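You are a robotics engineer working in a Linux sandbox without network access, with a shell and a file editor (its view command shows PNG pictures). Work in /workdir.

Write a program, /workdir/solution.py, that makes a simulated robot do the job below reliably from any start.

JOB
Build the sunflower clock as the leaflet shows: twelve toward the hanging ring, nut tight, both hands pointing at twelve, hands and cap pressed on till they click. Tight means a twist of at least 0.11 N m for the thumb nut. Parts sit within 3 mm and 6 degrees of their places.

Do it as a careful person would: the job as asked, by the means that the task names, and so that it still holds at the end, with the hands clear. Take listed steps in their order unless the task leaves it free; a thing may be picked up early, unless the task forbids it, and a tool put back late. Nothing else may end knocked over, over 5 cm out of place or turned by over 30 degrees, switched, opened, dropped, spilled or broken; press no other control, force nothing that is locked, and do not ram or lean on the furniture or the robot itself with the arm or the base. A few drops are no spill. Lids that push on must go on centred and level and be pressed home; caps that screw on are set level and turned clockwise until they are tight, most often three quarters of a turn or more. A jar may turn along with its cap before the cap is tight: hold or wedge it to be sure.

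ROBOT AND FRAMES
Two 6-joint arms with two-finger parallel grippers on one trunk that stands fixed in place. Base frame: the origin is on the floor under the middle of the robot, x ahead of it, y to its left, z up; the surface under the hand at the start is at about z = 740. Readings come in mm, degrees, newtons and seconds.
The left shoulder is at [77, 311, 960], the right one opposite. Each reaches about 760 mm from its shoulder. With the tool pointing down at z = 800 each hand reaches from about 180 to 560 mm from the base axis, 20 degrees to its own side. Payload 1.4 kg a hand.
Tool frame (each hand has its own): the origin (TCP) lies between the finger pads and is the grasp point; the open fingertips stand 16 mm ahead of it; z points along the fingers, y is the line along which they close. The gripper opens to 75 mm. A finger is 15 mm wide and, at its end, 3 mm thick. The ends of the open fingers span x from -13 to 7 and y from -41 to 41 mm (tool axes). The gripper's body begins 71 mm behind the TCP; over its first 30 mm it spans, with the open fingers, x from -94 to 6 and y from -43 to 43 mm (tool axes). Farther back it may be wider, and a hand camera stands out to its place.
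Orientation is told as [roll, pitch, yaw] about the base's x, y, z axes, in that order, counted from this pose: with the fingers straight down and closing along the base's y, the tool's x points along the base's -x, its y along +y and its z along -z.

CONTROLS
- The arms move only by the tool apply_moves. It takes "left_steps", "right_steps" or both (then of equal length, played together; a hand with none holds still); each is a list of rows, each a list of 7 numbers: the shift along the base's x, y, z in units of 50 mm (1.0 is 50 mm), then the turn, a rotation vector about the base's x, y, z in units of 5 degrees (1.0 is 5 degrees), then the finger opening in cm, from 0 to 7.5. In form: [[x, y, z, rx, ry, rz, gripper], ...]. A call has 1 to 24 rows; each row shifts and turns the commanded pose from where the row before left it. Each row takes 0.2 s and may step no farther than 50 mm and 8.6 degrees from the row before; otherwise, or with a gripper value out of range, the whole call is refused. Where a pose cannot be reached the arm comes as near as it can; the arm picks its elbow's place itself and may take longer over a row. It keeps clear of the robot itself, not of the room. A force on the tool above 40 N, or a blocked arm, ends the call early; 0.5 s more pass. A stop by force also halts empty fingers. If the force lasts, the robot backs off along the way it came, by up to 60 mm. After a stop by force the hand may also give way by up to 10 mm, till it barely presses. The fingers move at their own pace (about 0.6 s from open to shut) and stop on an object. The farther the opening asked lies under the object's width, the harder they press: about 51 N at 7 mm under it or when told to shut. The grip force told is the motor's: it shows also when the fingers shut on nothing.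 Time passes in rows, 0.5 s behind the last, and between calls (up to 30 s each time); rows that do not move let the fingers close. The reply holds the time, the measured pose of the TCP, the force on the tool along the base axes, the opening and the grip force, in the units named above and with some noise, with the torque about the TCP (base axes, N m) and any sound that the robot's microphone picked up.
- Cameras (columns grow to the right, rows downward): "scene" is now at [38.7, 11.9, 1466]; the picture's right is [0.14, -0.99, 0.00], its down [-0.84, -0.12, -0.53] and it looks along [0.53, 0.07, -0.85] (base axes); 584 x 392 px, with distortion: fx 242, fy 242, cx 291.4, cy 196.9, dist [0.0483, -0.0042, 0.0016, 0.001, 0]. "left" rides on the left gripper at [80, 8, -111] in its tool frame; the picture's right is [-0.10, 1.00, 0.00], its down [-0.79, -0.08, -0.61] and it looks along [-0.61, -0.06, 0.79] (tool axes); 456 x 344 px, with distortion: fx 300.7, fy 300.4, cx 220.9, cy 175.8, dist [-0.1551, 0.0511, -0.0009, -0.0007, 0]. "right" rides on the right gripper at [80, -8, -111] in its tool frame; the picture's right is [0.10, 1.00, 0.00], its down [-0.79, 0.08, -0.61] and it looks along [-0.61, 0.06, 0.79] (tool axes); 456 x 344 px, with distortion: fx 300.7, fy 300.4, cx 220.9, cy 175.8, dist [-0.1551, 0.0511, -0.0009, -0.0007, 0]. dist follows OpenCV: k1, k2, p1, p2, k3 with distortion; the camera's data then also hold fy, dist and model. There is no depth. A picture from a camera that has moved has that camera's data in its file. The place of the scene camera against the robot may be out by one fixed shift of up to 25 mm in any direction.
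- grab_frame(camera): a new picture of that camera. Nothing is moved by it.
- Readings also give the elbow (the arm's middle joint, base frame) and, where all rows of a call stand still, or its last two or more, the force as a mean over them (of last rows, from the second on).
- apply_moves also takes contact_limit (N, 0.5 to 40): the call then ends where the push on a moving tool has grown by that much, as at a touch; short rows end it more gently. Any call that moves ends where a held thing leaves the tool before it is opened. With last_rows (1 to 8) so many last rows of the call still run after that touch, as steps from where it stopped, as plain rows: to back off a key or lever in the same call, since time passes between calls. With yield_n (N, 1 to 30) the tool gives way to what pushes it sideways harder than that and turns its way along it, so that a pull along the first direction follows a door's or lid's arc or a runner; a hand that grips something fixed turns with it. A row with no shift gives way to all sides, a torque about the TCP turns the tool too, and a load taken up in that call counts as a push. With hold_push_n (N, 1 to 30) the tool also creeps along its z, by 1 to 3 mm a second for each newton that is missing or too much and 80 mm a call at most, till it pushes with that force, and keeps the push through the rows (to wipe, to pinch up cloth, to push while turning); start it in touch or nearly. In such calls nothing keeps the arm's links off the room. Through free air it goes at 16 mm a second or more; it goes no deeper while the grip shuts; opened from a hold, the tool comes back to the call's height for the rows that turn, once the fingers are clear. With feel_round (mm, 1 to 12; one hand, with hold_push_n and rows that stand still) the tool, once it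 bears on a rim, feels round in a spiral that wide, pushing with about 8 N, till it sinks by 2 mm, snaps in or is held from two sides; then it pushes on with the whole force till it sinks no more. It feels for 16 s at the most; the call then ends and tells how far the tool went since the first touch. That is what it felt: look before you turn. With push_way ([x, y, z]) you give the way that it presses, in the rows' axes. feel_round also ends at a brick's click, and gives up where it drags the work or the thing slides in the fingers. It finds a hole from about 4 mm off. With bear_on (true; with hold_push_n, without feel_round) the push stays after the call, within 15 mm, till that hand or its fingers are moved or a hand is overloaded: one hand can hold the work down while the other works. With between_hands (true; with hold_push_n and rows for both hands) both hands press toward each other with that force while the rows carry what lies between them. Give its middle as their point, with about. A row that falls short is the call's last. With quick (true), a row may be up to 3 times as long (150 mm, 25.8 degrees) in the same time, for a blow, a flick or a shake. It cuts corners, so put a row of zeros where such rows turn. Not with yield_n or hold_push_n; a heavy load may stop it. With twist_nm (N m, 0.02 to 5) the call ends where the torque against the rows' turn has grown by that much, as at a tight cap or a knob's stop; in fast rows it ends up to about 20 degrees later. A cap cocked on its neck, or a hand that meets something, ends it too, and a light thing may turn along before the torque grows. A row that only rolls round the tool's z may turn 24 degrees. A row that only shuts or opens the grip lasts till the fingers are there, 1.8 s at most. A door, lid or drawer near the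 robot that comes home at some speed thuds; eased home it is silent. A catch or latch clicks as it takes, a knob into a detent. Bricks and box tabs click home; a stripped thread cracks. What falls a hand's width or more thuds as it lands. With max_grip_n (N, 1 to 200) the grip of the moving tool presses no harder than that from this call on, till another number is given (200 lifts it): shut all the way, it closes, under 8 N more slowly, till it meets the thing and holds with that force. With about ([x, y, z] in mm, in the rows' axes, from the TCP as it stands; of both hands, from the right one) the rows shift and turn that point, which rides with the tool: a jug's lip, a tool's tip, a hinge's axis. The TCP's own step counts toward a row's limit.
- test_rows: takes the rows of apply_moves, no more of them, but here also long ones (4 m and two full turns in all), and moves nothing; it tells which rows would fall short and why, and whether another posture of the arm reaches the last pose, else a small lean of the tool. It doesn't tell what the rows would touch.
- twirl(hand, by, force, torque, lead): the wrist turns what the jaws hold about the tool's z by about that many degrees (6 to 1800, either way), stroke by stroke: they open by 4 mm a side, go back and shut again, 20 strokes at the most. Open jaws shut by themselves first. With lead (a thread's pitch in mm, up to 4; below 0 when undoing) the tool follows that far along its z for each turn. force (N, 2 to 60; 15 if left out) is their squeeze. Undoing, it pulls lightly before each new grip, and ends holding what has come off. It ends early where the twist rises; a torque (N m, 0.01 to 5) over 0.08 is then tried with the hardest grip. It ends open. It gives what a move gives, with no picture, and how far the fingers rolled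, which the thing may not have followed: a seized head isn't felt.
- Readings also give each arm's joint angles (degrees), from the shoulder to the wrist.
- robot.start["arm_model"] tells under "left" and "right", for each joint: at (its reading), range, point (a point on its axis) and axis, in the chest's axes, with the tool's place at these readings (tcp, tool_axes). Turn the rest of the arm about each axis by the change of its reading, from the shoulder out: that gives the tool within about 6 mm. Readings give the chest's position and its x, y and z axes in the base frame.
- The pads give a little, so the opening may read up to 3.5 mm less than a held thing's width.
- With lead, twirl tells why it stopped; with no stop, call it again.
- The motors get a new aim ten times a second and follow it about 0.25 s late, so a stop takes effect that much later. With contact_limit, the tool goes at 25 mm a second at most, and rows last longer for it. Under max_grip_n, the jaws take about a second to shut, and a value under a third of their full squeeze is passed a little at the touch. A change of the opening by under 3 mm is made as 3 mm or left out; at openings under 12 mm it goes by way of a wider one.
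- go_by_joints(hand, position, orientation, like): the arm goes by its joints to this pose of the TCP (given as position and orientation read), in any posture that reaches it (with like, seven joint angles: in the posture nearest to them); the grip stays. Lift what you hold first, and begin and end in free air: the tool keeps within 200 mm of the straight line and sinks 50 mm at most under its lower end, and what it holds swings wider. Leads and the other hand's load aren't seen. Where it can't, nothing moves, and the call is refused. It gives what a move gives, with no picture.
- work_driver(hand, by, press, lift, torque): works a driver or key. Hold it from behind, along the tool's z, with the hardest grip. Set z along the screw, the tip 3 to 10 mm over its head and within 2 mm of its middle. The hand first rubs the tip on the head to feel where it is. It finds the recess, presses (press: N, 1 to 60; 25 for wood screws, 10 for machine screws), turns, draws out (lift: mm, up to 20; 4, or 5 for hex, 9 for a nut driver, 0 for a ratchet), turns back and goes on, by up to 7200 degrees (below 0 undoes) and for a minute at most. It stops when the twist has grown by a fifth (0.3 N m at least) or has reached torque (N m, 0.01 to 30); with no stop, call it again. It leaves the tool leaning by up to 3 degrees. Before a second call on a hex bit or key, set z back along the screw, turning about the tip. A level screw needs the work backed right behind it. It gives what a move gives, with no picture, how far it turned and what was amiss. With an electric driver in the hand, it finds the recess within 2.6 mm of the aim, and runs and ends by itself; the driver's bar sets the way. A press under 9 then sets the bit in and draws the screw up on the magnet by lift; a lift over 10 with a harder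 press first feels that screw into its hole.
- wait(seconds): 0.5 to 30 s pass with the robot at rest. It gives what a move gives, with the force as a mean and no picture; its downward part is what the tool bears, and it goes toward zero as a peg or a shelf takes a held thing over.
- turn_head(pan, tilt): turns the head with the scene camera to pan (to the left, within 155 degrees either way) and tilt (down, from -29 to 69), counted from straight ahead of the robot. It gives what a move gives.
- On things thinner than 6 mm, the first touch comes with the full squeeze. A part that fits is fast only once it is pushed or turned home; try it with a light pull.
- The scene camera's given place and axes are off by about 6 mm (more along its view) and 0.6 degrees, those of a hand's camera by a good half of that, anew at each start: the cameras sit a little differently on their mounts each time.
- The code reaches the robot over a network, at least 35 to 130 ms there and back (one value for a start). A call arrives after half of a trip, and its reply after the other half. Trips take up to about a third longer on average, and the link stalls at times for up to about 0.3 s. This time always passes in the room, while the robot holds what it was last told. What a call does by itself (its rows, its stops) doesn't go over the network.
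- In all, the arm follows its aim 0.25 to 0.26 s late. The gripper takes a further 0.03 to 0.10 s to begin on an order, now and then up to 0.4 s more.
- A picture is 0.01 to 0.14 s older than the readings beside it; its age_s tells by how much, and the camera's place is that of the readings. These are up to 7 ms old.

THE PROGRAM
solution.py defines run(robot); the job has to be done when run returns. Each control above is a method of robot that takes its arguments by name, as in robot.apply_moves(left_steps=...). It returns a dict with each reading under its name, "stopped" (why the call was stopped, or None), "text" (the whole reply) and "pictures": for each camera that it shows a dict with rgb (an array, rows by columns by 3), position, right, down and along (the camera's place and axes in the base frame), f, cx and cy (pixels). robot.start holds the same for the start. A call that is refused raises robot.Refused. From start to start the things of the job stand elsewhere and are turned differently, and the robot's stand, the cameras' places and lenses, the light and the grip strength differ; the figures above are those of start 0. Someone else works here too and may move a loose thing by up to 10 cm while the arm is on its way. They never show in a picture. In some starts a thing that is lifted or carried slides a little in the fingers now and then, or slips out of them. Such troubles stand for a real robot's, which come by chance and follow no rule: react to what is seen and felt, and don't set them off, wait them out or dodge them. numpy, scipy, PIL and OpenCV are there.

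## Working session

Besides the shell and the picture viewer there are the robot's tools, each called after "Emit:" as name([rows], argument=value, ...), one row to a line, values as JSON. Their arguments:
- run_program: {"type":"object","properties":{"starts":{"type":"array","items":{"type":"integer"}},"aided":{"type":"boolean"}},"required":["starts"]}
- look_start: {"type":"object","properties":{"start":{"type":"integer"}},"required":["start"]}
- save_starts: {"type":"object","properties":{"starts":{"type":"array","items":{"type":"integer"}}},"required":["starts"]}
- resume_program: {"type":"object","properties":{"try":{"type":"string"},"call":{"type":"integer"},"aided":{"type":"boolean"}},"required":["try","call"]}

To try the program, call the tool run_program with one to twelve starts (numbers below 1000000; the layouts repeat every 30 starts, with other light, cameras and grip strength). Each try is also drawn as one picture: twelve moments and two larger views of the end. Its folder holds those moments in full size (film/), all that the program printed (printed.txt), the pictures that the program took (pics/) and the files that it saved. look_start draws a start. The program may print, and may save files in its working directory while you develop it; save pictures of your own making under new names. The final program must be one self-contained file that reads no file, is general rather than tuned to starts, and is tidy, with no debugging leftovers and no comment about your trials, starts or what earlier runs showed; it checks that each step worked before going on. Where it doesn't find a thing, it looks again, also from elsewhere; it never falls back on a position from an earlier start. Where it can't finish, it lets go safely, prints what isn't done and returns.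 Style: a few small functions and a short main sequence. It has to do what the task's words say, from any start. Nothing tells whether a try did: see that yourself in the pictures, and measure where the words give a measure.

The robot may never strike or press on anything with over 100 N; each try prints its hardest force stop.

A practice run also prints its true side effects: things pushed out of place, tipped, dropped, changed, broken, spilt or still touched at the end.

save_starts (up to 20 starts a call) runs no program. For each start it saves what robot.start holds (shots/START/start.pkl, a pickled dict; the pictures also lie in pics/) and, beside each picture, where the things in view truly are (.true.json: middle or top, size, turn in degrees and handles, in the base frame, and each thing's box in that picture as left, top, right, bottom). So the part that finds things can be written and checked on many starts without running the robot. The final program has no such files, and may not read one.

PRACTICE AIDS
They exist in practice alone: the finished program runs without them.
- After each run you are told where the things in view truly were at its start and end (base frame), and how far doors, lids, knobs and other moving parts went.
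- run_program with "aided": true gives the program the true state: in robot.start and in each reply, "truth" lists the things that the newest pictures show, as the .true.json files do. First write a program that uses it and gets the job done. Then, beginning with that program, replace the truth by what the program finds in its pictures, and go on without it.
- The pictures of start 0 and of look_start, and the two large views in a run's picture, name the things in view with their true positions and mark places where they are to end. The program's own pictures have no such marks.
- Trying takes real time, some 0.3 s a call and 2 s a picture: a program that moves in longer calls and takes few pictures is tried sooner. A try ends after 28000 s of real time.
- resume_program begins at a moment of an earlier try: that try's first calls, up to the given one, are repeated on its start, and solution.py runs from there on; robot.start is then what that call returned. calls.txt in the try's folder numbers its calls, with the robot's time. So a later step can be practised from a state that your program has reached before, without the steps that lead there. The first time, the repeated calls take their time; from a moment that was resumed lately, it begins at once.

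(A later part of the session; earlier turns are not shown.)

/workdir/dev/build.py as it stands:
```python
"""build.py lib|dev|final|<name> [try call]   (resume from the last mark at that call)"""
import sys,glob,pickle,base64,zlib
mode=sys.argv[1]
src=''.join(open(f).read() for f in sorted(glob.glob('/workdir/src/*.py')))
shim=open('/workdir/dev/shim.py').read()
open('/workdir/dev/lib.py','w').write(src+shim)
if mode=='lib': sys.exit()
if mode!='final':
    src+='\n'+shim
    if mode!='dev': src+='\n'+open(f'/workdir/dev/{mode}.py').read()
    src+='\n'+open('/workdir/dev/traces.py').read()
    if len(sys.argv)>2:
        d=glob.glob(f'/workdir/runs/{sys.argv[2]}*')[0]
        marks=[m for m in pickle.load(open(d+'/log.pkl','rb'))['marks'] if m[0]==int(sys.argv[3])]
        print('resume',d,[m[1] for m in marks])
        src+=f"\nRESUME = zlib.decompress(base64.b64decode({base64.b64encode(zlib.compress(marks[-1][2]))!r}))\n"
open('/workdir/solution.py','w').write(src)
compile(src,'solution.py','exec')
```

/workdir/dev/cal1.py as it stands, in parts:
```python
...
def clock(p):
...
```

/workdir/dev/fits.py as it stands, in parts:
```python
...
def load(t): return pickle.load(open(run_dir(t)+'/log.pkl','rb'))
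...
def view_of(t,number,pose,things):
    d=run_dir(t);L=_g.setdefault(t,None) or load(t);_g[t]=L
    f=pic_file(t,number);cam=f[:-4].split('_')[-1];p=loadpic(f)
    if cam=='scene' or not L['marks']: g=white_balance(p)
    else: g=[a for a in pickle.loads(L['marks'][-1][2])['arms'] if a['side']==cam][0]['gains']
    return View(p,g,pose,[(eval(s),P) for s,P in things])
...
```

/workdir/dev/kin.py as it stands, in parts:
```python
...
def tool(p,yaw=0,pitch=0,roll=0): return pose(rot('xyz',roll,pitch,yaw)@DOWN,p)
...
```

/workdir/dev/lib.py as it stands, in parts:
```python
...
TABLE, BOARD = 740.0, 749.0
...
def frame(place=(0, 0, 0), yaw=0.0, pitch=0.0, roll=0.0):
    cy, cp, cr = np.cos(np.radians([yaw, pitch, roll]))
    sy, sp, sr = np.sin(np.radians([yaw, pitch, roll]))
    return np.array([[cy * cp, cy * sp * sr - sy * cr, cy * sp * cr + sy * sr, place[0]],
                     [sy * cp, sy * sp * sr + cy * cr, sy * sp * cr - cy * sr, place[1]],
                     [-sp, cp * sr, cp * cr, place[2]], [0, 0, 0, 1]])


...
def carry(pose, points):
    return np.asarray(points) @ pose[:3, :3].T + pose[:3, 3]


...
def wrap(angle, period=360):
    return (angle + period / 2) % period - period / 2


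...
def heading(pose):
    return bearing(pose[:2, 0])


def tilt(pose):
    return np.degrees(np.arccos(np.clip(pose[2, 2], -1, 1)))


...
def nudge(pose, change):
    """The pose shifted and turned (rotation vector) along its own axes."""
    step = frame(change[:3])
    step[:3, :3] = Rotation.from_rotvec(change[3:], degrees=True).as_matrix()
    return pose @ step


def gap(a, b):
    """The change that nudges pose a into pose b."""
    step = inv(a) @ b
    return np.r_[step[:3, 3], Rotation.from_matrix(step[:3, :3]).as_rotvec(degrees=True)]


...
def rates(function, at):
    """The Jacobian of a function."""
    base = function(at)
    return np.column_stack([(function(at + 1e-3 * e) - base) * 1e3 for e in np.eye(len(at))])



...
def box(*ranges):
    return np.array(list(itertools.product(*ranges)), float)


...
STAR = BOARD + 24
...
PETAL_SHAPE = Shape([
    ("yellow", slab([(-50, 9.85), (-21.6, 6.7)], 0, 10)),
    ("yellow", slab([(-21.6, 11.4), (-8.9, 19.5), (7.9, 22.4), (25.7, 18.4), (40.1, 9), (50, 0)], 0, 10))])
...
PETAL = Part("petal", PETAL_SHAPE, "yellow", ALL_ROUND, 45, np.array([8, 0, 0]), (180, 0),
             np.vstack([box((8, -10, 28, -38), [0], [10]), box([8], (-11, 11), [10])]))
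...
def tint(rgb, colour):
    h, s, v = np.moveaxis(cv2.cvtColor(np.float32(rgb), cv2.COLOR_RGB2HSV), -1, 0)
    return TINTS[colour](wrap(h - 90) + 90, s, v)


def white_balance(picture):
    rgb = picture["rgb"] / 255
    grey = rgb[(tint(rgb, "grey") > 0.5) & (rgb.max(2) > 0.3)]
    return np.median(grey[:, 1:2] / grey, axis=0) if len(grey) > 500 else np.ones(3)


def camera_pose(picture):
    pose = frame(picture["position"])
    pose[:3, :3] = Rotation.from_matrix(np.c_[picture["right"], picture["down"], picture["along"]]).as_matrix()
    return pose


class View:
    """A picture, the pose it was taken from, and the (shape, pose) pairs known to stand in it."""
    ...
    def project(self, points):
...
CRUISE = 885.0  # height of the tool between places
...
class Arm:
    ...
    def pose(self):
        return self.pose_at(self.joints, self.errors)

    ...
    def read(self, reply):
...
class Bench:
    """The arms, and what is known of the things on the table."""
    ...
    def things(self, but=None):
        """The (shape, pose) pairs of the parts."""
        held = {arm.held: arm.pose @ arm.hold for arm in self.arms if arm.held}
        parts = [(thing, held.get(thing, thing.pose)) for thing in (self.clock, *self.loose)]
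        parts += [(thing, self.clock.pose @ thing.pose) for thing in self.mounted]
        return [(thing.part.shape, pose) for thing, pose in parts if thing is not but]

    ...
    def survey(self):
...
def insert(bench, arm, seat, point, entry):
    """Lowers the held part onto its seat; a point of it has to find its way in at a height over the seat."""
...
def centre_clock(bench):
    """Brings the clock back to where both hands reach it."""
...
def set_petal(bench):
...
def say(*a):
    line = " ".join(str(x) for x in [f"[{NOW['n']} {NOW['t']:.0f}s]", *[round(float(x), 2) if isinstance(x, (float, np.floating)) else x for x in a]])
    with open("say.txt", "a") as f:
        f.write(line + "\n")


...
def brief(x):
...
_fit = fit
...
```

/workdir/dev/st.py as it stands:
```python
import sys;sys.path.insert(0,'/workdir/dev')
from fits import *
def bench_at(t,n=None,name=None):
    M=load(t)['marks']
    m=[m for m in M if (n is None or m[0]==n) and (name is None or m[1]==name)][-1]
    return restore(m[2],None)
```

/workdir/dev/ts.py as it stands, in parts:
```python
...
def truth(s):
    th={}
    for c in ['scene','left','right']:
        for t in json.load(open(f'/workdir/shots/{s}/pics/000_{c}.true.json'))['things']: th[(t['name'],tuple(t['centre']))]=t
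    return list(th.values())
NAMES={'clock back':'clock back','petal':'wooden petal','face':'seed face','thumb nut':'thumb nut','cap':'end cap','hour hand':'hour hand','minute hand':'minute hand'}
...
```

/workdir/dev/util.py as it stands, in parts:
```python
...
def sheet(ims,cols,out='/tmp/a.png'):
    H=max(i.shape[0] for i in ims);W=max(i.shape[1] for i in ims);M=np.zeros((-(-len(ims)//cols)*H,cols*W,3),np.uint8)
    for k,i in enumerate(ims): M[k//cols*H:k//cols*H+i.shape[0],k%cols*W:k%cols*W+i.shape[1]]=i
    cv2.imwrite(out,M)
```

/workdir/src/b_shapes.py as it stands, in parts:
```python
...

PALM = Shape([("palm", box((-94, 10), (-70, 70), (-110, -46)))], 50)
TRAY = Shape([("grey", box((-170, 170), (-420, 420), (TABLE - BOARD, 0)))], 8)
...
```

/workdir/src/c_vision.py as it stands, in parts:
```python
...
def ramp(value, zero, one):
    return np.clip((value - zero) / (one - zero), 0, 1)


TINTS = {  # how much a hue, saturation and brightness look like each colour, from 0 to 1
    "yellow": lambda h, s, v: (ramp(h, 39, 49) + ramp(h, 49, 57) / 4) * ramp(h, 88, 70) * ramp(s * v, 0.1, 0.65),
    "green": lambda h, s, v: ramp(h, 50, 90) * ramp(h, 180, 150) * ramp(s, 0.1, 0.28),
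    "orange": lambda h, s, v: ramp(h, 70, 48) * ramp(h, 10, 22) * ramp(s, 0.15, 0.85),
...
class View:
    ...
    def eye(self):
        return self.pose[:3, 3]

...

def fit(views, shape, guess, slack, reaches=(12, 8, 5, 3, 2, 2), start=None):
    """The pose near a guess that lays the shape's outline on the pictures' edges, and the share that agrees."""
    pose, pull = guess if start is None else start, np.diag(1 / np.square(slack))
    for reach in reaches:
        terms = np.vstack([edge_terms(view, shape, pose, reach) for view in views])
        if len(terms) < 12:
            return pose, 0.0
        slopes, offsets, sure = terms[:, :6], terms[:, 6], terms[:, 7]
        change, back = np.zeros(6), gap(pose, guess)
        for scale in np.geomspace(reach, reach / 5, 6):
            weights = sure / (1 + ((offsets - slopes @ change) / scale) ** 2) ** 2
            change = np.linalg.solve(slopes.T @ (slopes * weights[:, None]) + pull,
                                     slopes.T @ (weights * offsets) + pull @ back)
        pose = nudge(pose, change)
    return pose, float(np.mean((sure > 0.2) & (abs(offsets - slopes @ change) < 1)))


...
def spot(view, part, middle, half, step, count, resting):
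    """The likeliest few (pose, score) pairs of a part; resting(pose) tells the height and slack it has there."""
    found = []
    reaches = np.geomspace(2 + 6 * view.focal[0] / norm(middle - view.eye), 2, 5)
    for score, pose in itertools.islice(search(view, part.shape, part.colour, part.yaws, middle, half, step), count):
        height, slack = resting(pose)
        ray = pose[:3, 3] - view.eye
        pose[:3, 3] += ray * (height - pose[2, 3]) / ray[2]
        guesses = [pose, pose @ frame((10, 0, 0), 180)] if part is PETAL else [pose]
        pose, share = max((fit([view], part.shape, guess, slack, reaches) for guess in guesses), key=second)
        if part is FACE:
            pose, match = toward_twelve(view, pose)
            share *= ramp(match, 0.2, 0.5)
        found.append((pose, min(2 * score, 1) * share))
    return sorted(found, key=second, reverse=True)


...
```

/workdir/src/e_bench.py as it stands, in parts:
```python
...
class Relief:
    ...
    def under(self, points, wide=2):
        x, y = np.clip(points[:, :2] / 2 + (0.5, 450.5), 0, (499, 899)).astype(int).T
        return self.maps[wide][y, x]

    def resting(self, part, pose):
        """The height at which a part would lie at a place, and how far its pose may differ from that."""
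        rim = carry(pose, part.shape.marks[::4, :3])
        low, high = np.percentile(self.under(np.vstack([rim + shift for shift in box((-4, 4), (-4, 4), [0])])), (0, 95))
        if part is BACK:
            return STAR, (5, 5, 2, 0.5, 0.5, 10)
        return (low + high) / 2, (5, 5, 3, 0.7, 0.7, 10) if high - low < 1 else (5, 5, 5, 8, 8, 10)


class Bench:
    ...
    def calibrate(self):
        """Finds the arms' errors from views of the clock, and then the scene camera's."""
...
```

View /tmp/a.png

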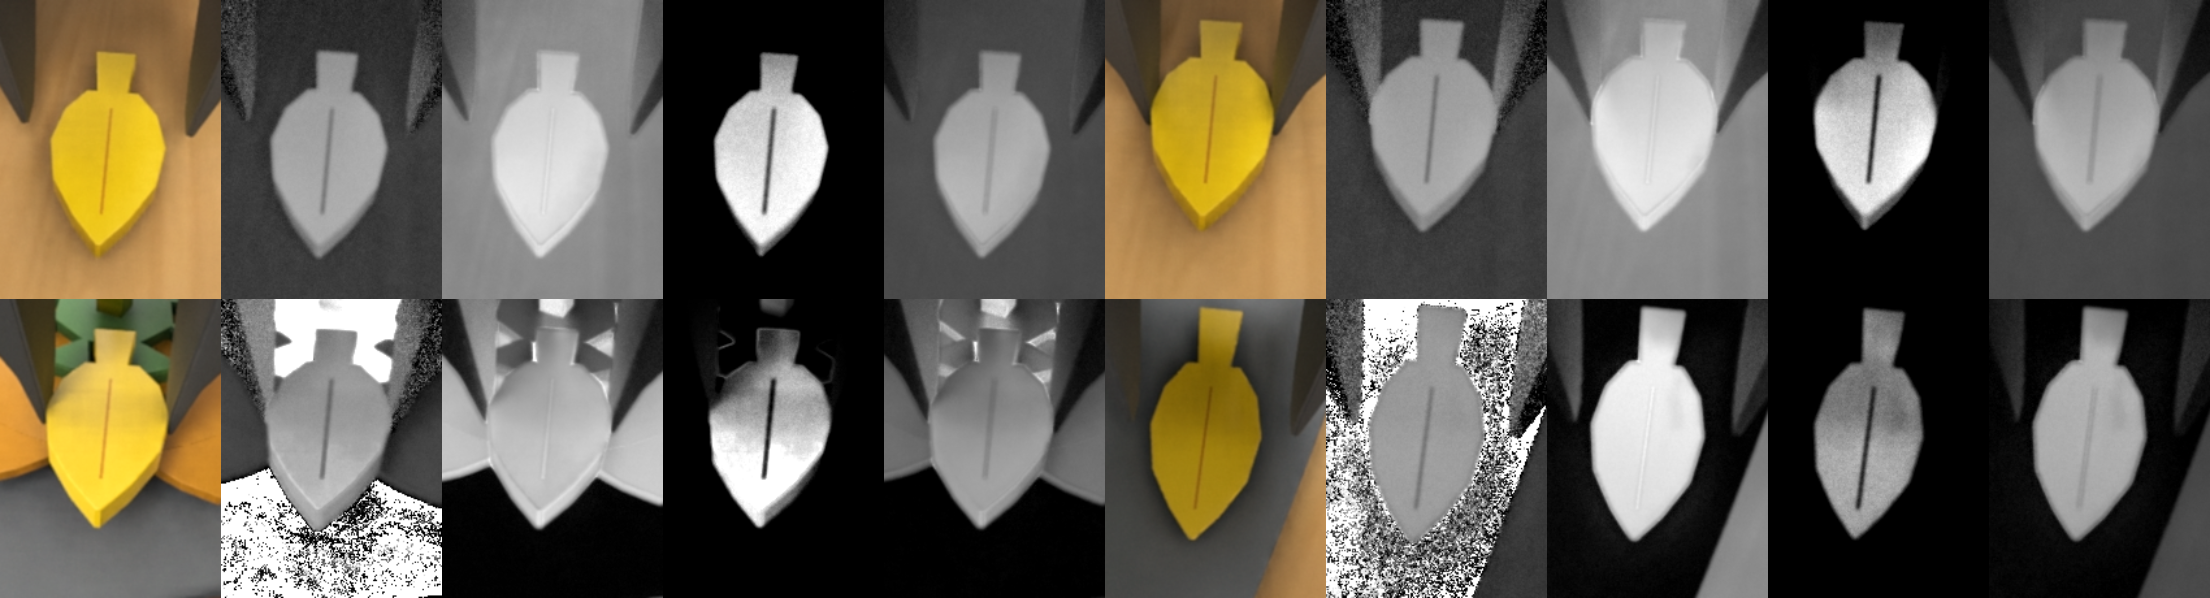

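```bash
cd /workdir && cat dev/ts.py dev/ts2.py
```

```text
import sys;sys.path.insert(0,'/workdir/dev')
from util import *
from lib import *
import time
def truth(s):
    th={}
    for c in ['scene','left','right']:
        for t in json.load(open(f'/workdir/shots/{s}/pics/000_{c}.true.json'))['things']: th[(t['name'],tuple(t['centre']))]=t
    return list(th.values())
NAMES={'clock back':'clock back','petal':'wooden petal','face':'seed face','thumb nut':'thumb nut','cap':'end cap','hour hand':'hour hand','minute hand':'minute hand'}
if __name__=='__main__':
  for s in range(30):
    t0=time.time();d=pickle.load(open(f'shots/{s}/start.pkl','rb'));p=d['pictures']['scene'];v=View(p,white_balance(p),camera_pose(p));T=truth(s);o=[]
    sc,B=next(search(v,TRAY,'grey',range(-12,13,3),np.array([550,50,BOARD]),(330,700),8))
    B,sh=fit([v],TRAY,B,(40,40,15,.5,.5,3),(20,12,8,5,3,2,2))
    o.append(f'{sc:.2f} {sh:.2f} {gap(frame((0,0,BOARD)),B).round(1)}')
    v.pose=frame((*B[:2,3],BOARD),heading(B))@inv(B)@v.pose
    v.things=[(ROUND_TRAY,frame((*B[:2,3],BOARD),heading(B)))]
    for part,n in((BACK,2),(FACE,2),(PETAL,10),(HOUR,2),(MINUTE,2),(CAP,3),(NUT,3)):
        name=NAMES[part.name]
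        f=list(itertools.islice(search(v,part.shape,part.colour,part.yaws,np.array([465,B[1,3],STAR if part is BACK else BOARD]),(295,510),2.5),n))
        tt=[t for t in T if t['name']==name]; txt=''
        for k,(sc,W) in enumerate(f):
            m=[t for t in tt if norm(W[:2,3]-t['centre'][:2])<45]
            if k<(8 if part is PETAL else 1) and sc>.3: v.things.append((part.shape,W))
            if part is PETAL and k<6 and m and abs(wrap(heading(W)-m[0]['yaw']))<25: continue
            txt+=f" {sc*100:.0f}"+('' if m else '!')+('R' if m and name=='wooden petal' and abs(wrap(heading(W)-m[0]['yaw']))>25 else '')
        o.append(name.split()[-1 if 'hand' not in name else 0][:4]+txt)
    print(s,'|'.join(o),round(time.time()-t0,1))
import sys;sys.path.insert(0,'/workdir/dev')
from ts import *
for s in range(30):
    t0=time.time();d=pickle.load(open(f'shots/{s}/start.pkl','rb'));p=d['pictures']['scene'];v=View(p,white_balance(p),camera_pose(p));T=truth(s);o=[]
    sc,B=next(search(v,TRAY,'grey',range(-12,13,3),np.array([550,50,BOARD]),(330,700),8))
    B,sh=fit([v],TRAY,B,(40,40,15,.2,.2,1),(20,12,8,5,3,2,2))
    v.pose=frame((*B[:2,3],BOARD),heading(B))@inv(B)@v.pose
    v.things=[(ROUND_TRAY,frame((*B[:2,3],BOARD),heading(B)))];E=[]
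    for part,n in((BACK,1),(FACE,2),(PETAL,9),(HOUR,2),(MINUTE,3),(CAP,2),(NUT,2)):
        name=NAMES[part.name]
        f=spot(v,part,np.array([465,B[1,3],STAR if part is BACK else BOARD]),(295,510),2.5,n,lambda p:(p,(5,5,.1,.1,.1,10)))
        tt=[t for t in T if t['name']==name]; txt=''
        for k,(sc,W) in enumerate(f):
            m=[t for t in tt if norm(W[:2,3]-t['centre'][:2])<45]
            if k<(8 if part is PETAL else 1) and sc>.25:
                v.things.append((part.shape,W))
                if part is PETAL and m: E.append([*(W[:2,3]-m[0]['centre'][:2]),wrap(heading(W)-m[0]['yaw'])])
            if part is PETAL and k<6 and m and abs(wrap(heading(W)-m[0]['yaw']))<25: continue
            txt+=f" {sc*100:.0f}"+('' if m else '!')+('R' if m and name=='wooden petal' and abs(wrap(heading(W)-m[0]['yaw']))>25 else '')
        o.append(name.split()[-1 if 'hand' not in name else 0][:4]+txt)
    print(s,'|'.join(o),round(time.time()-t0,1),np.mean(E,0).round(),np.std(E,0).round(1))
```

```bash
cd /workdir && python - <<'E'
p='src/c_vision.py';s=open(p).read()
s=s.replace('''    "yellow": lambda h, s, v: (ramp(h, 39, 49) + ramp(h, 49, 57) / 4) * ramp(h, 88, 70) * ramp(s * v, 0.1, 0.65),
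''','''    "yellow": lambda h, s, v: ramp(s * h, 8, 38) * (0.4 + 0.6 * ramp(h, 34, 42)) * ramp(h, 88, 70) * ramp(v, 0.1, 0.35),
''')
open(p,'w').write(s)
E
python dev/build.py lib; cat > dev/tsurvey.py <<'E'
import sys;sys.path.insert(0,'/workdir/dev')
from ts import *
for s in map(int,sys.argv[1:] or range(30)):
    t0=time.time();d=pickle.load(open(f'/workdir/shots/{s}/start.pkl','rb'))
    class R:
        start=d
        def grab_frame(camera): return d
    b=Bench(R);b.use=lambda a:None;T=truth(s)
    try: b.survey()
    except Missed as e: print(s,e);continue
    c=[t for t in T if t['name']=='clock back'][0];C=frame((*c['centre'][:2],STAR),c['yaw']+90)@frame((-12,0,0))
    sh=C[:3,3]-b.clock.pose[:3,3];o=[f"yaw {wrap(heading(b.clock.pose)-heading(C)):.0f}"]
    left=[t for t in T if t['name'] in NAMES.values() and t['name']!='clock back']
    for th in b.loose:
        m=[t for t in left if t['name']==NAMES[th.part.name] and norm((th.pose[:3,3]+sh-t['centre'])[:2])<40]
        if not m: o.append('FALSE '+brief(th));continue
        left.remove(m[0])
        e=wrap(heading(th.pose)-m[0]['yaw']-(0 if th.part is PETAL else 90))
        if len(th.part.turns)>1 and abs(e)>12: o.append(f'{th.part.name} turned {e:.0f}')
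    print(s,*o,*['MISS '+t['name']+str(t['centre']) for t in left],round(time.time()-t0,1),sep=' | ')
E
python dev/tsurvey.py
cat > /tmp/d.py <<'E'
import sys;sys.path.insert(0,'/workdir/dev')
from st import *
ims=[]
for f in load('015')['fits']:
    if f['shape']!='PETAL_SHAPE' or f['n']<27 or f['share']<.3: continue
    v=view_of('015',*f['views'][0]);P,sh=lib._fit([v],PETAL_SHAPE,f['guess'],f['slack'],f['reaches']);print(f['n'],f['share'],sh,gap(f['pose'],P))
E
python /tmp/d.py
```

```text
0 | yaw 1 | MISS wooden petal[447.0, -310.0, 754.0] | MISS minute hand[558.0, -254.0, 753.0] | 3.0
1 | yaw 0 | 2.9
2 | yaw 0 | MISS hour hand[447.0, -226.0, 753.0] | MISS minute hand[567.0, -253.0, 753.0] | 2.9
3 | yaw 0 | petal turned 180 | MISS minute hand[581.0, -255.0, 753.0] | 2.9
4 | yaw 0 | MISS seed face[615.0, -130.0, 758.0] | MISS hour hand[461.0, -230.0, 753.0] | 2.9
5 | yaw 0 | MISS seed face[630.0, -135.0, 758.0] | 3.1
6 | yaw -0 | 3.2
7 | yaw 0 | MISS minute hand[581.0, -255.0, 753.0] | 3.2
8 | yaw 0 | MISS wooden petal[487.0, -131.0, 754.0] | 3.2
9 | yaw -0 | 3.3
10 | yaw -0 | MISS wooden petal[425.0, -323.0, 753.0] | MISS minute hand[581.0, -255.0, 753.0] | 3.3
11 | yaw 1 | 3.2
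12 | yaw -1 | MISS seed face[630.0, -135.0, 758.0] | MISS hour hand[461.0, -230.0, 753.0] | 3.1
13 | yaw 1 | 3.2
14 | yaw -0 | 3.1
15 | yaw 1 | MISS wooden petal[474.0, -316.0, 754.0] | MISS minute hand[581.0, -255.0, 753.0] | 3.2
16 | yaw 1 | FALSE minute hand[ 540.6 -189.3  755.6   21.8] | MISS wooden petal[517.0, -423.0, 752.0] | 3.2
17 | yaw -0 | MISS seed face[625.0, -166.0, 758.0] | 3.2
18 | yaw -0 | 3.1
19 | yaw 0 | MISS wooden petal[727.0, 468.0, 752.0] | MISS wooden petal[493.0, -166.0, 754.0] | MISS seed face[613.0, -184.0, 758.0] | 2.9
20 | yaw 0 | MISS minute hand[581.0, -255.0, 753.0] | 3.0
21 | yaw -0 | MISS minute hand[581.0, -255.0, 753.0] | 2.9
22 | yaw 0 | MISS wooden petal[439.0, -315.0, 753.0] | 3.0
23 | yaw 0 | MISS minute hand[581.0, -255.0, 753.0] | 3.0
24 | yaw 0 | MISS seed face[630.0, -135.0, 758.0] | 3.0
25 | yaw 1 | MISS wooden petal[432.0, -315.0, 754.0] | 3.0
26 | yaw 1 | hour hand turned -29 | MISS wooden petal[701.0, 481.0, 754.0] | MISS seed face[608.0, -129.0, 758.0] | 3.2
27 | yaw 0 | MISS wooden petal[421.0, -311.0, 754.0] | 3.2
28 | yaw 0 | MISS minute hand[548.0, -252.0, 753.0] | 3.2
29 | yaw -0 | FALSE petal[206.  287.4 814.5  31.3] | FALSE petal[206.  287.4 814.5  31.3] | FALSE petal[206.  287.4 814.5  31.3] | FALSE petal[206.  287.4 814.5  31.3] | FALSE petal[206.  287.4 814.5  31.3] | FALSE petal[206.  287.4 814.5  31.3] | MISS wooden petal[457.0, 519.0, 754.0] | MISS wooden petal[560.0, 333.0, 754.0] | MISS wooden petal[660.0, 329.0, 754.0] | MISS wooden petal[278.0, -7.0, 745.0] | MISS wooden petal[616.0, 487.0, 754.0] | MISS wooden petal[728.0, 498.0, 754.0] | MISS minute hand[581.0, -255.0, 753.0] | 3.2
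29 0.9313725490196079 0.9702970297029703 [ 2.3 -0.2  2.3  0.   0.2 -2. ]
29 0.5945945945945946 0.6454545454545455 [-1.5 -0.   1.1  0.  -0.1  0.3]
31 0.9782608695652174 0.9782608695652174 [-0. -0. -0. -0.  0. -0.]
36 0.8928571428571429 0.8928571428571429 [-0.  0.  0. -0.  0. -0.]
58 0.8529411764705882 0.8333333333333334 [4.2 0.1 4.  0.  0.4 0. ]
58 0.45454545454545453 0.49295774647887325 [-0.1 -0.1  0.2  0.1  0.   2.4]
60 0.801980198019802 0.9801980198019802 [5.5 0.3 3.7 0.1 0.5 0. ]
66 0.45454545454545453 1.0 [ 4.7  0.4  0.2  0.1  0.4 -0.2]
71 0.33695652173913043 0.6831683168316832 [ 2.1  1.3 -2.2  0.  -0.5  1.5]
```

```bash
cd /workdir && python - <<'E'
import sys;sys.path.insert(0,'/workdir/dev')
from ts import *
ims=[]
for s in (29,3,16):
    d=pickle.load(open(f'/workdir/shots/{s}/start.pkl','rb'));p=d['pictures']['scene'];v=View(p,white_balance(p),camera_pose(p))
    ims+=[(v.rgb[...,::-1]*255).astype(np.uint8),np.repeat((tint(v.rgb,'yellow')*255).astype(np.uint8)[...,None],3,2)]
sheet([ims[i] for i in (0,2,4,1,3,5)],3)
E
```

```text
(no output)
```

View /tmp/a.png

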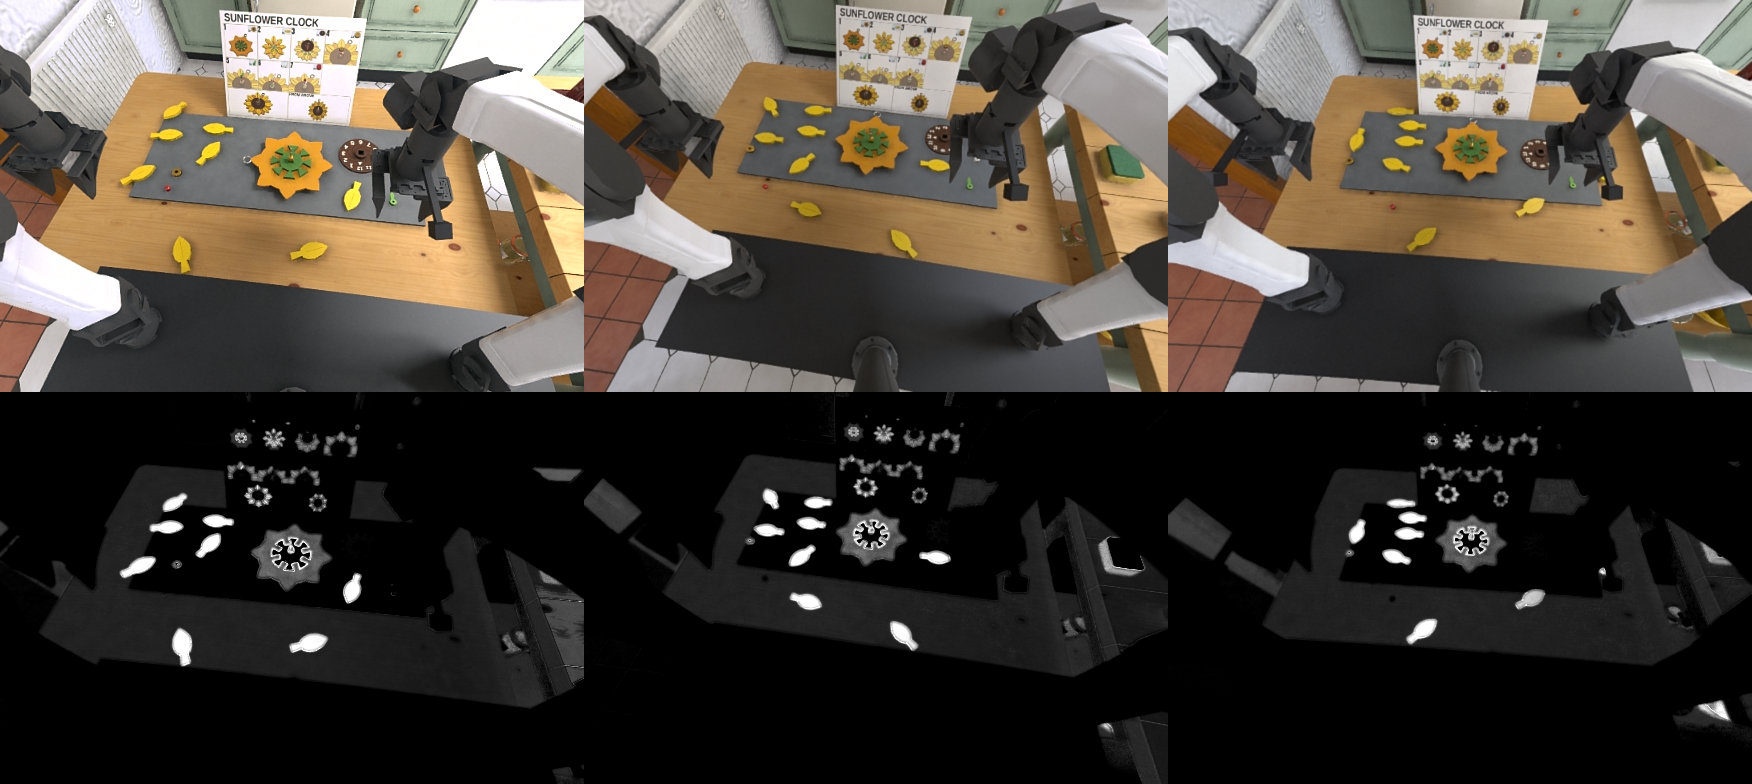

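```bash
cd /workdir && python - <<'E'
p='src/c_vision.py';s=open(p).read()
s=s.replace("""        pose[:3, 3] += ray * (height - pose[2, 3]) / ray[2]
""","""        pose = frame(ray * (height - pose[2, 3]) / ray[2]) @ pose
""")
open(p,'w').write(s)
p='src/e_bench.py';s=open(p).read()
s=s.replace("""        low, high = np.percentile(self.under(np.vstack([rim + shift for shift in box((-4, 4), (-4, 4), [0])])), (0, 95))
""","""        heights = self.under(np.vstack([rim + shift for shift in box((-4, 4), (-4, 4), [0])]))
        low, high = np.percentile(np.where(heights > CRUISE, TABLE, heights), (0, 95))
""")
open(p,'w').write(s)
E
python dev/build.py lib; python dev/tsurvey.py 29 3 26; python dev/build.py e2 015 55; cat > dev/e2.py <<'E'
def main(bench):
    if bench.clock.pose is None:
        bench.calibrate()
        centre_clock(bench)
    for _ in range(2):
        set_petal(bench)
E
python dev/build.py e2 015 55
```

```text
29 | yaw -0 | FALSE minute hand[ 549.5 -144.4  752.9  -83.1] | MISS minute hand[581.0, -255.0, 753.0] | 3.2
3 | yaw 0 | petal turned 180 | MISS minute hand[581.0, -255.0, 753.0] | 3.0
26 | yaw 1 | hour hand turned -29 | MISS wooden petal[701.0, 481.0, 754.0] | MISS seed face[608.0, -129.0, 758.0] | 3.2
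resume /workdir/runs/015_start0 ['set_petal', 'fetch']
resume /workdir/runs/015_start0 ['set_petal', 'fetch']
```

Emit:
resume_program(try="015_start0", call=55, aided=true)

```text
start 0: the program ran to its end; ended at 119 s after 14 calls; force stops 0; side effects: sc petal5 is still touched; picture: runs/016_start0/film.png
truly, at the start (base frame, mm): clock back middle [546.0, 107.0, 794.0], turned -90.0 degrees; wooden petal middle [350.0, 313.0, 751.0], turned 137.0 degrees; wooden petal middle [330.0, 401.0, 750.0], turned 1.0 degrees; wooden petal middle [565.0, 330.0, 754.0], turned 90.0 degrees; wooden petal middle [640.0, 330.0, 754.0], turned 90.0 degrees; wooden petal middle [447.0, -310.0, 754.0], turned -60.0 degrees; wooden petal middle [409.0, -93.0, 754.0], turned 107.0 degrees; wooden petal middle [561.0, 504.0, 754.0], turned -82.0 degrees; wooden petal middle [688.0, 460.0, 754.0], turned -3.0 degrees; seed face middle [608.0, -134.0, 758.0], turned -90.0 degrees; thumb nut middle [485.0, 437.0, 753.0], turned -90.0 degrees; hour hand middle [438.0, -228.0, 753.0], turned -90.0 degrees; minute hand middle [558.0, -254.0, 753.0], turned -90.0 degrees; end cap middle [434.0, 357.0, 755.0], turned 126.0 degrees; sunflower clock parts board middle [534.0, 107.0, 744.0], turned -90.0 degrees; sponge middle [485.0, -555.0, 896.0]
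truly, at the end (base frame, mm): clock back middle [475.0, 31.0, 794.0], turned -86.0 degrees; wooden petal middle [350.0, 313.0, 751.0], turned 137.0 degrees; wooden petal middle [330.0, 401.0, 750.0], turned 1.0 degrees; wooden petal middle [565.0, 330.0, 754.0], turned 90.0 degrees; wooden petal middle [640.0, 330.0, 754.0], turned 90.0 degrees; wooden petal middle [503.0, -46.0, 794.0], turned -64.0 degrees; wooden petal middle [560.0, 504.0, 754.0], turned -82.0 degrees; wooden petal middle [688.0, 460.0, 754.0], turned -3.0 degrees; seed face middle [608.0, -134.0, 758.0], turned -90.0 degrees; thumb nut middle [485.0, 437.0, 753.0], turned -90.0 degrees; minute hand middle [558.0, -254.0, 753.0], turned -90.0 degrees; end cap middle [434.0, 357.0, 755.0], turned 126.0 degrees; sunflower clock parts board middle [534.0, 107.0, 744.0], turned -90.0 degrees; sunflower clock leaflet middle [825.0, 117.0, 873.0], turned -89.0 degrees
on.py", line 1333, in main
    set_petal(bench)
    ~~~~~~~~~^^^^^^^
  File "solution.py", line 1283, in g
    r = f(*a, **k)
  File "solution.py", line 1139, in set_petal
    insert(bench, arm, slot, np.array([-37.0, 0, 0]), 7.35)
    ~~~~~~^^^^^^^^^^^^^^^^^^^^^^^^^^^^^^^^^^^^^^^^^^^^^^^^^
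  File "solution.py", line 1283, in g
    r = f(*a, **k)
  File "solution.py", line 1089, in insert
    bench.sight_hold(arm, (1, 1, 1, 1, 1, 2))
    ~~~~~~~~~~~~~~~~^^^^^^^^^^^^^^^^^^^^^^^^^
  File "solution.py", line 1283, in g
    r = f(*a, **k)
  File "solution.py", line 815, in sight_hold
    raise Missed(f"the {arm.held.part.name} is not in the hand")
<run_path>.Missed: the petal is not in the hand

calls 69 sim 118.6 real 23 cpu 2
```

```bash
cd /workdir && cat > dev/say.sh <<'E'
#!/bin/bash
# say.sh try [from-call] [width]
awk -v n=${2:-0} '{k=substr($1,2)+0} /^\[/ && k>=n' /workdir/runs/$1*/say.txt | cut -c1-${3:-200}
E
chmod +x dev/say.sh; dev/say.sh 016; python dev/fits.py 016 64-69 s=2 cols=3 crop=300
```

```text
[55 96s] set_petal 
[55 96s] fetch  petal[ 264.2 -143.7  742.   -89.7] [474.8 -54.5 775.  -64.7]
[58 104s]   located petal[ 265.6 -142.9  741.7  -89.6] tilt 0.07 true [299.0, -140.0, 745.0] -89.0 tilt 0
[58 104s]   -> set R tool[ 265.7 -151.7  758.5   90.4] lean 10 to[474.8 -54.5 775.  -64.7]
[58 104s] lift  petal[ 265.6 -142.9  741.7  -89.6] R [ 265.7 -151.7  758.5  -89.6]
[60 107s]   sight petal[ 265.6 -145.1  741.4  -90. ] 0.98
[61 108s]      edge [ 1.82 -1.19 -0.  ] 0.0 z -9.81 sh 0.98 lag [-0.4  1.   0.2 -0.7 -0.6  0.6] F [-1.1  0.4  3. ]
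[63 111s]   picked off [ 4.6  1.7  1.2 -0.3  0.8 -0.2] dz -1.95 w 43.7 F [-1.5  0.7 13.6]
[64 111s]   hold [-8.3 -0.  18.3] d [-0.1 -1.7 -0.   0.  -0.1 -0.3] share 1.0 at [ 263.6 -145.9  739.7  -90.4] tilt 0.07 true [298.0, -140.0, 745.0] -89.0 tilt 0
[65 112s] insert  R [ 32.5 -78.3   0.  -67.5] [-37.   0.   0.] 7.35
[67 117s]   clock [441.6  19.7 771.4   2.8] d [ 3.  -2.5 -3.1  1.1  0.2 -0. ] tilt 0.73 share 0.92 true [475.0, 31.0, 794.0] -86.0 tilt 0
[67 117s]   errors [-2.9  1.4  0.5  9.   2.6  2.1 -1.9  3.6  3.6  3.6  2.4  2.4] clock [440.5  18.9 771.9   2.6] tilt 0.49
[67 117s]   located clock back[440.5  18.9 771.9   2.6] tilt 0.49 true [475.0, 31.0, 794.0] -86.0 tilt 0
[69 119s]   MISSED in sight_hold the petal is not in the hand
[69 119s] Traceback (most recent call last):
3
```

View /tmp/a.png

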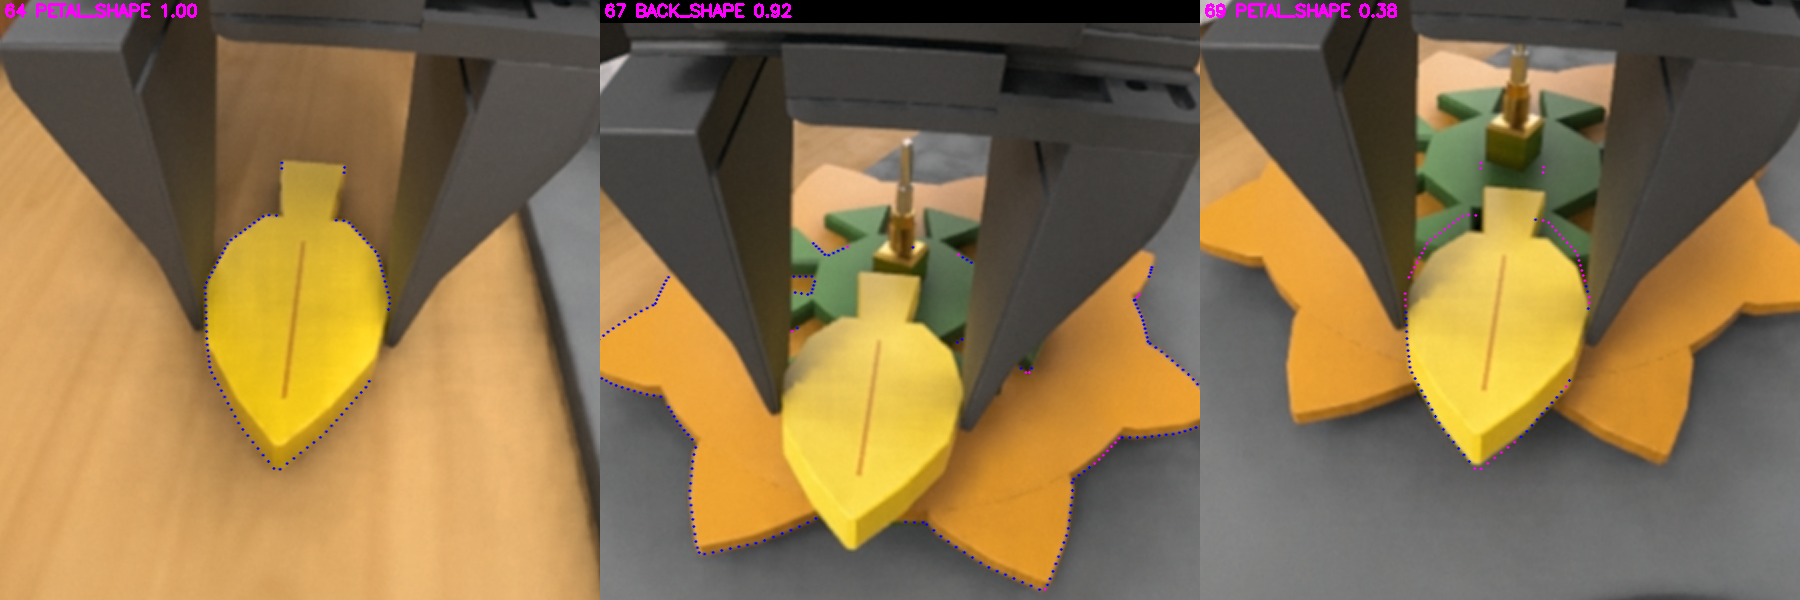

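```bash
cd /workdir && cat > /tmp/d.py <<'E'
import sys;sys.path.insert(0,'/workdir/dev')
from st import *
L=load('016')
for l in L['log']:
    r=l[3]
    T=[t for t in r.get('truth',[]) if t['name']=='wooden petal' and t['centre'][1]<0 and t['centre'][1]>-200]
    print(l[0],l[1],r.get('right_position'),r.get('right_orientation'),r.get('right_width'),r.get('right_finger_force'),[(t['centre'],t['yaw'],t['tilt']) for t in T])
ims=[]
for t,n in (('016',69),('015',48),('015',46)):
    f=[f for f in load(t)['fits'] if f['n']==n][-1]
    v=view_of(t,*f['views'][0]);tool=v.things[1][1]
    im=cv2.resize((v.rgb[...,::-1]*255).astype(np.uint8),None,fx=1.5,fy=1.5)
    for z in (-46,-52,-58,-64,-70):
        for p in v.project(carry(tool,[(6,y,z) for y in range(-70,71,5)])): cv2.circle(im,tuple(np.int32(p*1.5)),1,(0,0,255) if z==-58 else (255,0,0),-1)
    ims.append(im[::-1,::-1])
sheet(ims,3)
E
python /tmp/d.py
```

```text
56 apply_moves [305.6, -454.6, 1034.7] [-8.2, -24.6, 0.9] 57.4 0.0 [([299.0, -140.0, 745.0], -89.0, 0)]
57 apply_moves [292.5, -121.6, 829.8] [-9.4, -12.6, 90.5] 75.1 0.1 [([299.0, -140.0, 745.0], -89.0, 0)]
58 grab_frame None None None None [([299.0, -140.0, 745.0], -89.0, 0)]
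59 apply_moves [292.8, -117.1, 791.9] [-9.6, -15.0, 91.6] 58.8 0.0 [([299.0, -140.0, 745.0], -89.0, 0)]
60 grab_frame None None None None [([299.0, -140.0, 745.0], -89.0, 0)]
61 apply_moves [293.6, -118.5, 791.1] [-9.6, -14.7, 91.6] 58.8 0.0 [([299.0, -140.0, 745.0], -89.0, 0)]
62 apply_moves [292.5, -121.5, 767.9] [-9.0, -14.1, 91.3] 58.8 0.0 [([299.0, -140.0, 745.0], -89.0, 0)]
63 apply_moves [293.9, -121.1, 767.8] [-9.4, -14.2, 91.4] 43.7 51.3 [([298.0, -140.0, 745.0], -89.0, 0)]
64 grab_frame None None None None [([298.0, -140.0, 745.0], -89.0, 0)]
65 apply_moves [293.9, -122.2, 782.8] [-9.7, -14.2, 91.5] 43.7 51.5 [([297.0, -141.0, 756.0], -89.0, 0)]
66 apply_moves [504.7, -26.3, 841.4] [-9.9, -7.9, 117.2] 43.7 50.5 [([497.0, -45.0, 810.0], -64.0, 9)]
67 grab_frame None None None None [([497.0, -45.0, 810.0], -64.0, 9)]
68 apply_moves [510.3, -28.3, 824.1] [-10.9, -8.6, 117.4] 43.7 50.1 [([503.0, -46.0, 794.0], -64.0, 8)]
69 grab_frame None None None None [([503.0, -46.0, 794.0], -64.0, 8)]
```

View /tmp/a.png

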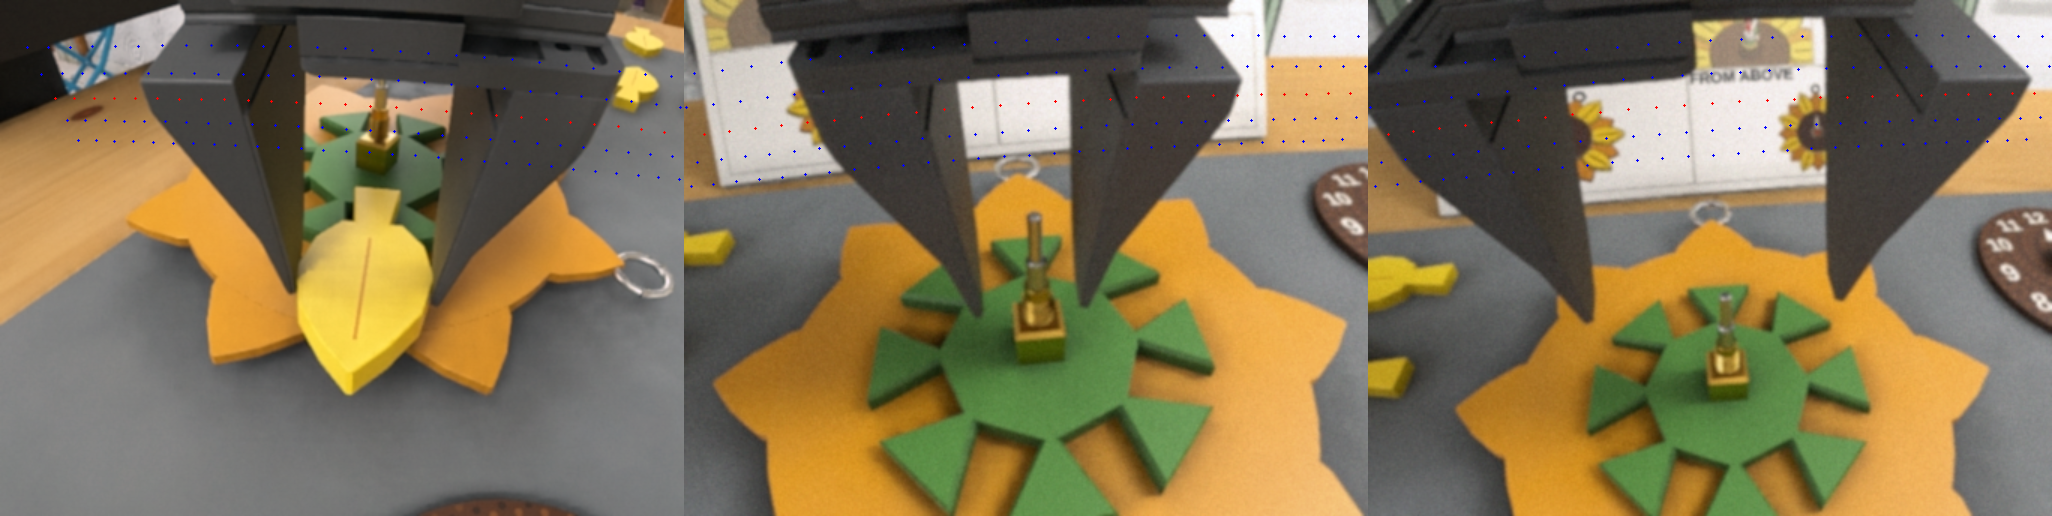

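```bash
cd /workdir && python - <<'E'
p='src/b_shapes.py';s=open(p).read()
s=s.replace("(-110, -46)","(-110, -60)")
open(p,'w').write(s)
p='src/c_vision.py';s=open(p).read()
old=s[s.index("def fit("):s.index("    for reach in reaches:")]
s=s.replace(old,'''def fit(views, shape, guess, slack, reaches=(12, 8, 5, 3, 2, 2), axes=np.eye(4)):
    """The pose near a guess that lays the shape's outline on the pictures' edges, and the share that agrees.

    The slack tells how far the pose may stray along and round some axes that are fixed to the shape.
    """
    pose, stray = guess, rates(lambda change: gap(axes, nudge(np.eye(4), change) @ axes) / slack, np.zeros(6))
    pull = stray.T @ stray
''')
open(p,'w').write(s)
E
python dev/build.py lib; cat > /tmp/d.py <<'E'
import sys;sys.path.insert(0,'/workdir/dev')
from st import *
np.set_printoptions(precision=2)
for t,n in (('016',69),('015',71),('016',64),('015',66),('015',36)):
    f=[f for f in load(t)['fits'] if f['n']==n][-1]
    v=view_of(t,*f['views'][0]);tool=v.things[1][1]
    G=f['guess'] if n!=64 else f['pose']
    ax=inv(G)@tool@frame((2,0,11))
    for slack in ((3,1,3,1,8,2),(3,1,1,1,8,2),(10,10,10,10,10,10)):
        P,sh=lib._fit([v],PETAL_SHAPE,G,slack,(20,12,8,5,3,2,2),axes=ax)
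        print(t,n,slack,round(sh,2),gap(G@ax,P@ax),'tilt',round(tilt(P),1),(inv(tool)@P@frame((8,0,5)))[:3,3])
E
python /tmp/d.py
```

```text
016 69 (3, 1, 3, 1, 8, 2) 0.83 [ 0.82  0.03  1.8  -0.12  7.66  0.55] tilt 7.0 [-0.19  0.16 14.34]
016 69 (3, 1, 1, 1, 8, 2) 0.81 [ 1.16 -0.01  1.09 -0.24  8.03  0.52] tilt 7.4 [ 0.16  0.13 13.65]
016 69 (10, 10, 10, 10, 10, 10) 0.83 [ 0.79  0.03  1.86 -0.24  7.62  0.61] tilt 7.0 [-0.22  0.16 14.4 ]
015 71 (3, 1, 3, 1, 8, 2) 0.83 [ 4.95 -0.35 -0.12  0.15  3.82 -0.01] tilt 3.3 [ 4.65  0.17 12.02]
015 71 (3, 1, 1, 1, 8, 2) 0.83 [ 4.99 -0.35 -0.21  0.13  3.87 -0.01] tilt 3.4 [ 4.69  0.16 11.92]
015 71 (10, 10, 10, 10, 10, 10) 0.82 [ 5.01 -0.36 -0.24  0.3   3.89 -0.03] tilt 3.4 [ 4.71  0.15 11.9 ]
016 64 (3, 1, 3, 1, 8, 2) 1.0 [ 0.04 -0.   -0.1   0.02  0.16 -0.  ] tilt 0.1 [-1.14  0.15 12.04]
016 64 (3, 1, 1, 1, 8, 2) 1.0 [ 0.03 -0.   -0.07  0.02  0.14 -0.01] tilt 0.1 [-1.15  0.15 12.06]
016 64 (10, 10, 10, 10, 10, 10) 1.0 [ 0.05 -0.   -0.1   0.04  0.16 -0.01] tilt 0.1 [-1.14  0.15 12.04]
015 66 (3, 1, 3, 1, 8, 2) 1.0 [ 5.36 -0.02 -0.92  0.15 -0.47  0.15] tilt 0.1 [ 4.23  0.16 11.1 ]
015 66 (3, 1, 1, 1, 8, 2) 1.0 [ 5.27 -0.01 -0.72  0.18 -0.6   0.15] tilt 0.2 [ 4.14  0.17 11.29]
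015 66 (10, 10, 10, 10, 10, 10) 1.0 [ 5.4  -0.02 -1.    0.29 -0.42  0.13] tilt 0.2 [ 4.27  0.16 11.03]
015 36 (3, 1, 3, 1, 8, 2) 0.91 [ 0.46 -2.53 -0.09  0.16  0.69 -0.42] tilt 0.8 [ 2.19  0.04 11.83]
015 36 (3, 1, 1, 1, 8, 2) 0.91 [ 0.46 -2.53 -0.08  0.16  0.66 -0.42] tilt 0.8 [ 2.18  0.04 11.84]
015 36 (10, 10, 10, 10, 10, 10) 0.91 [ 0.49 -2.58 -0.17  1.    0.75 -0.19] tilt 1.2 [ 2.21 -0.02 11.79]
```

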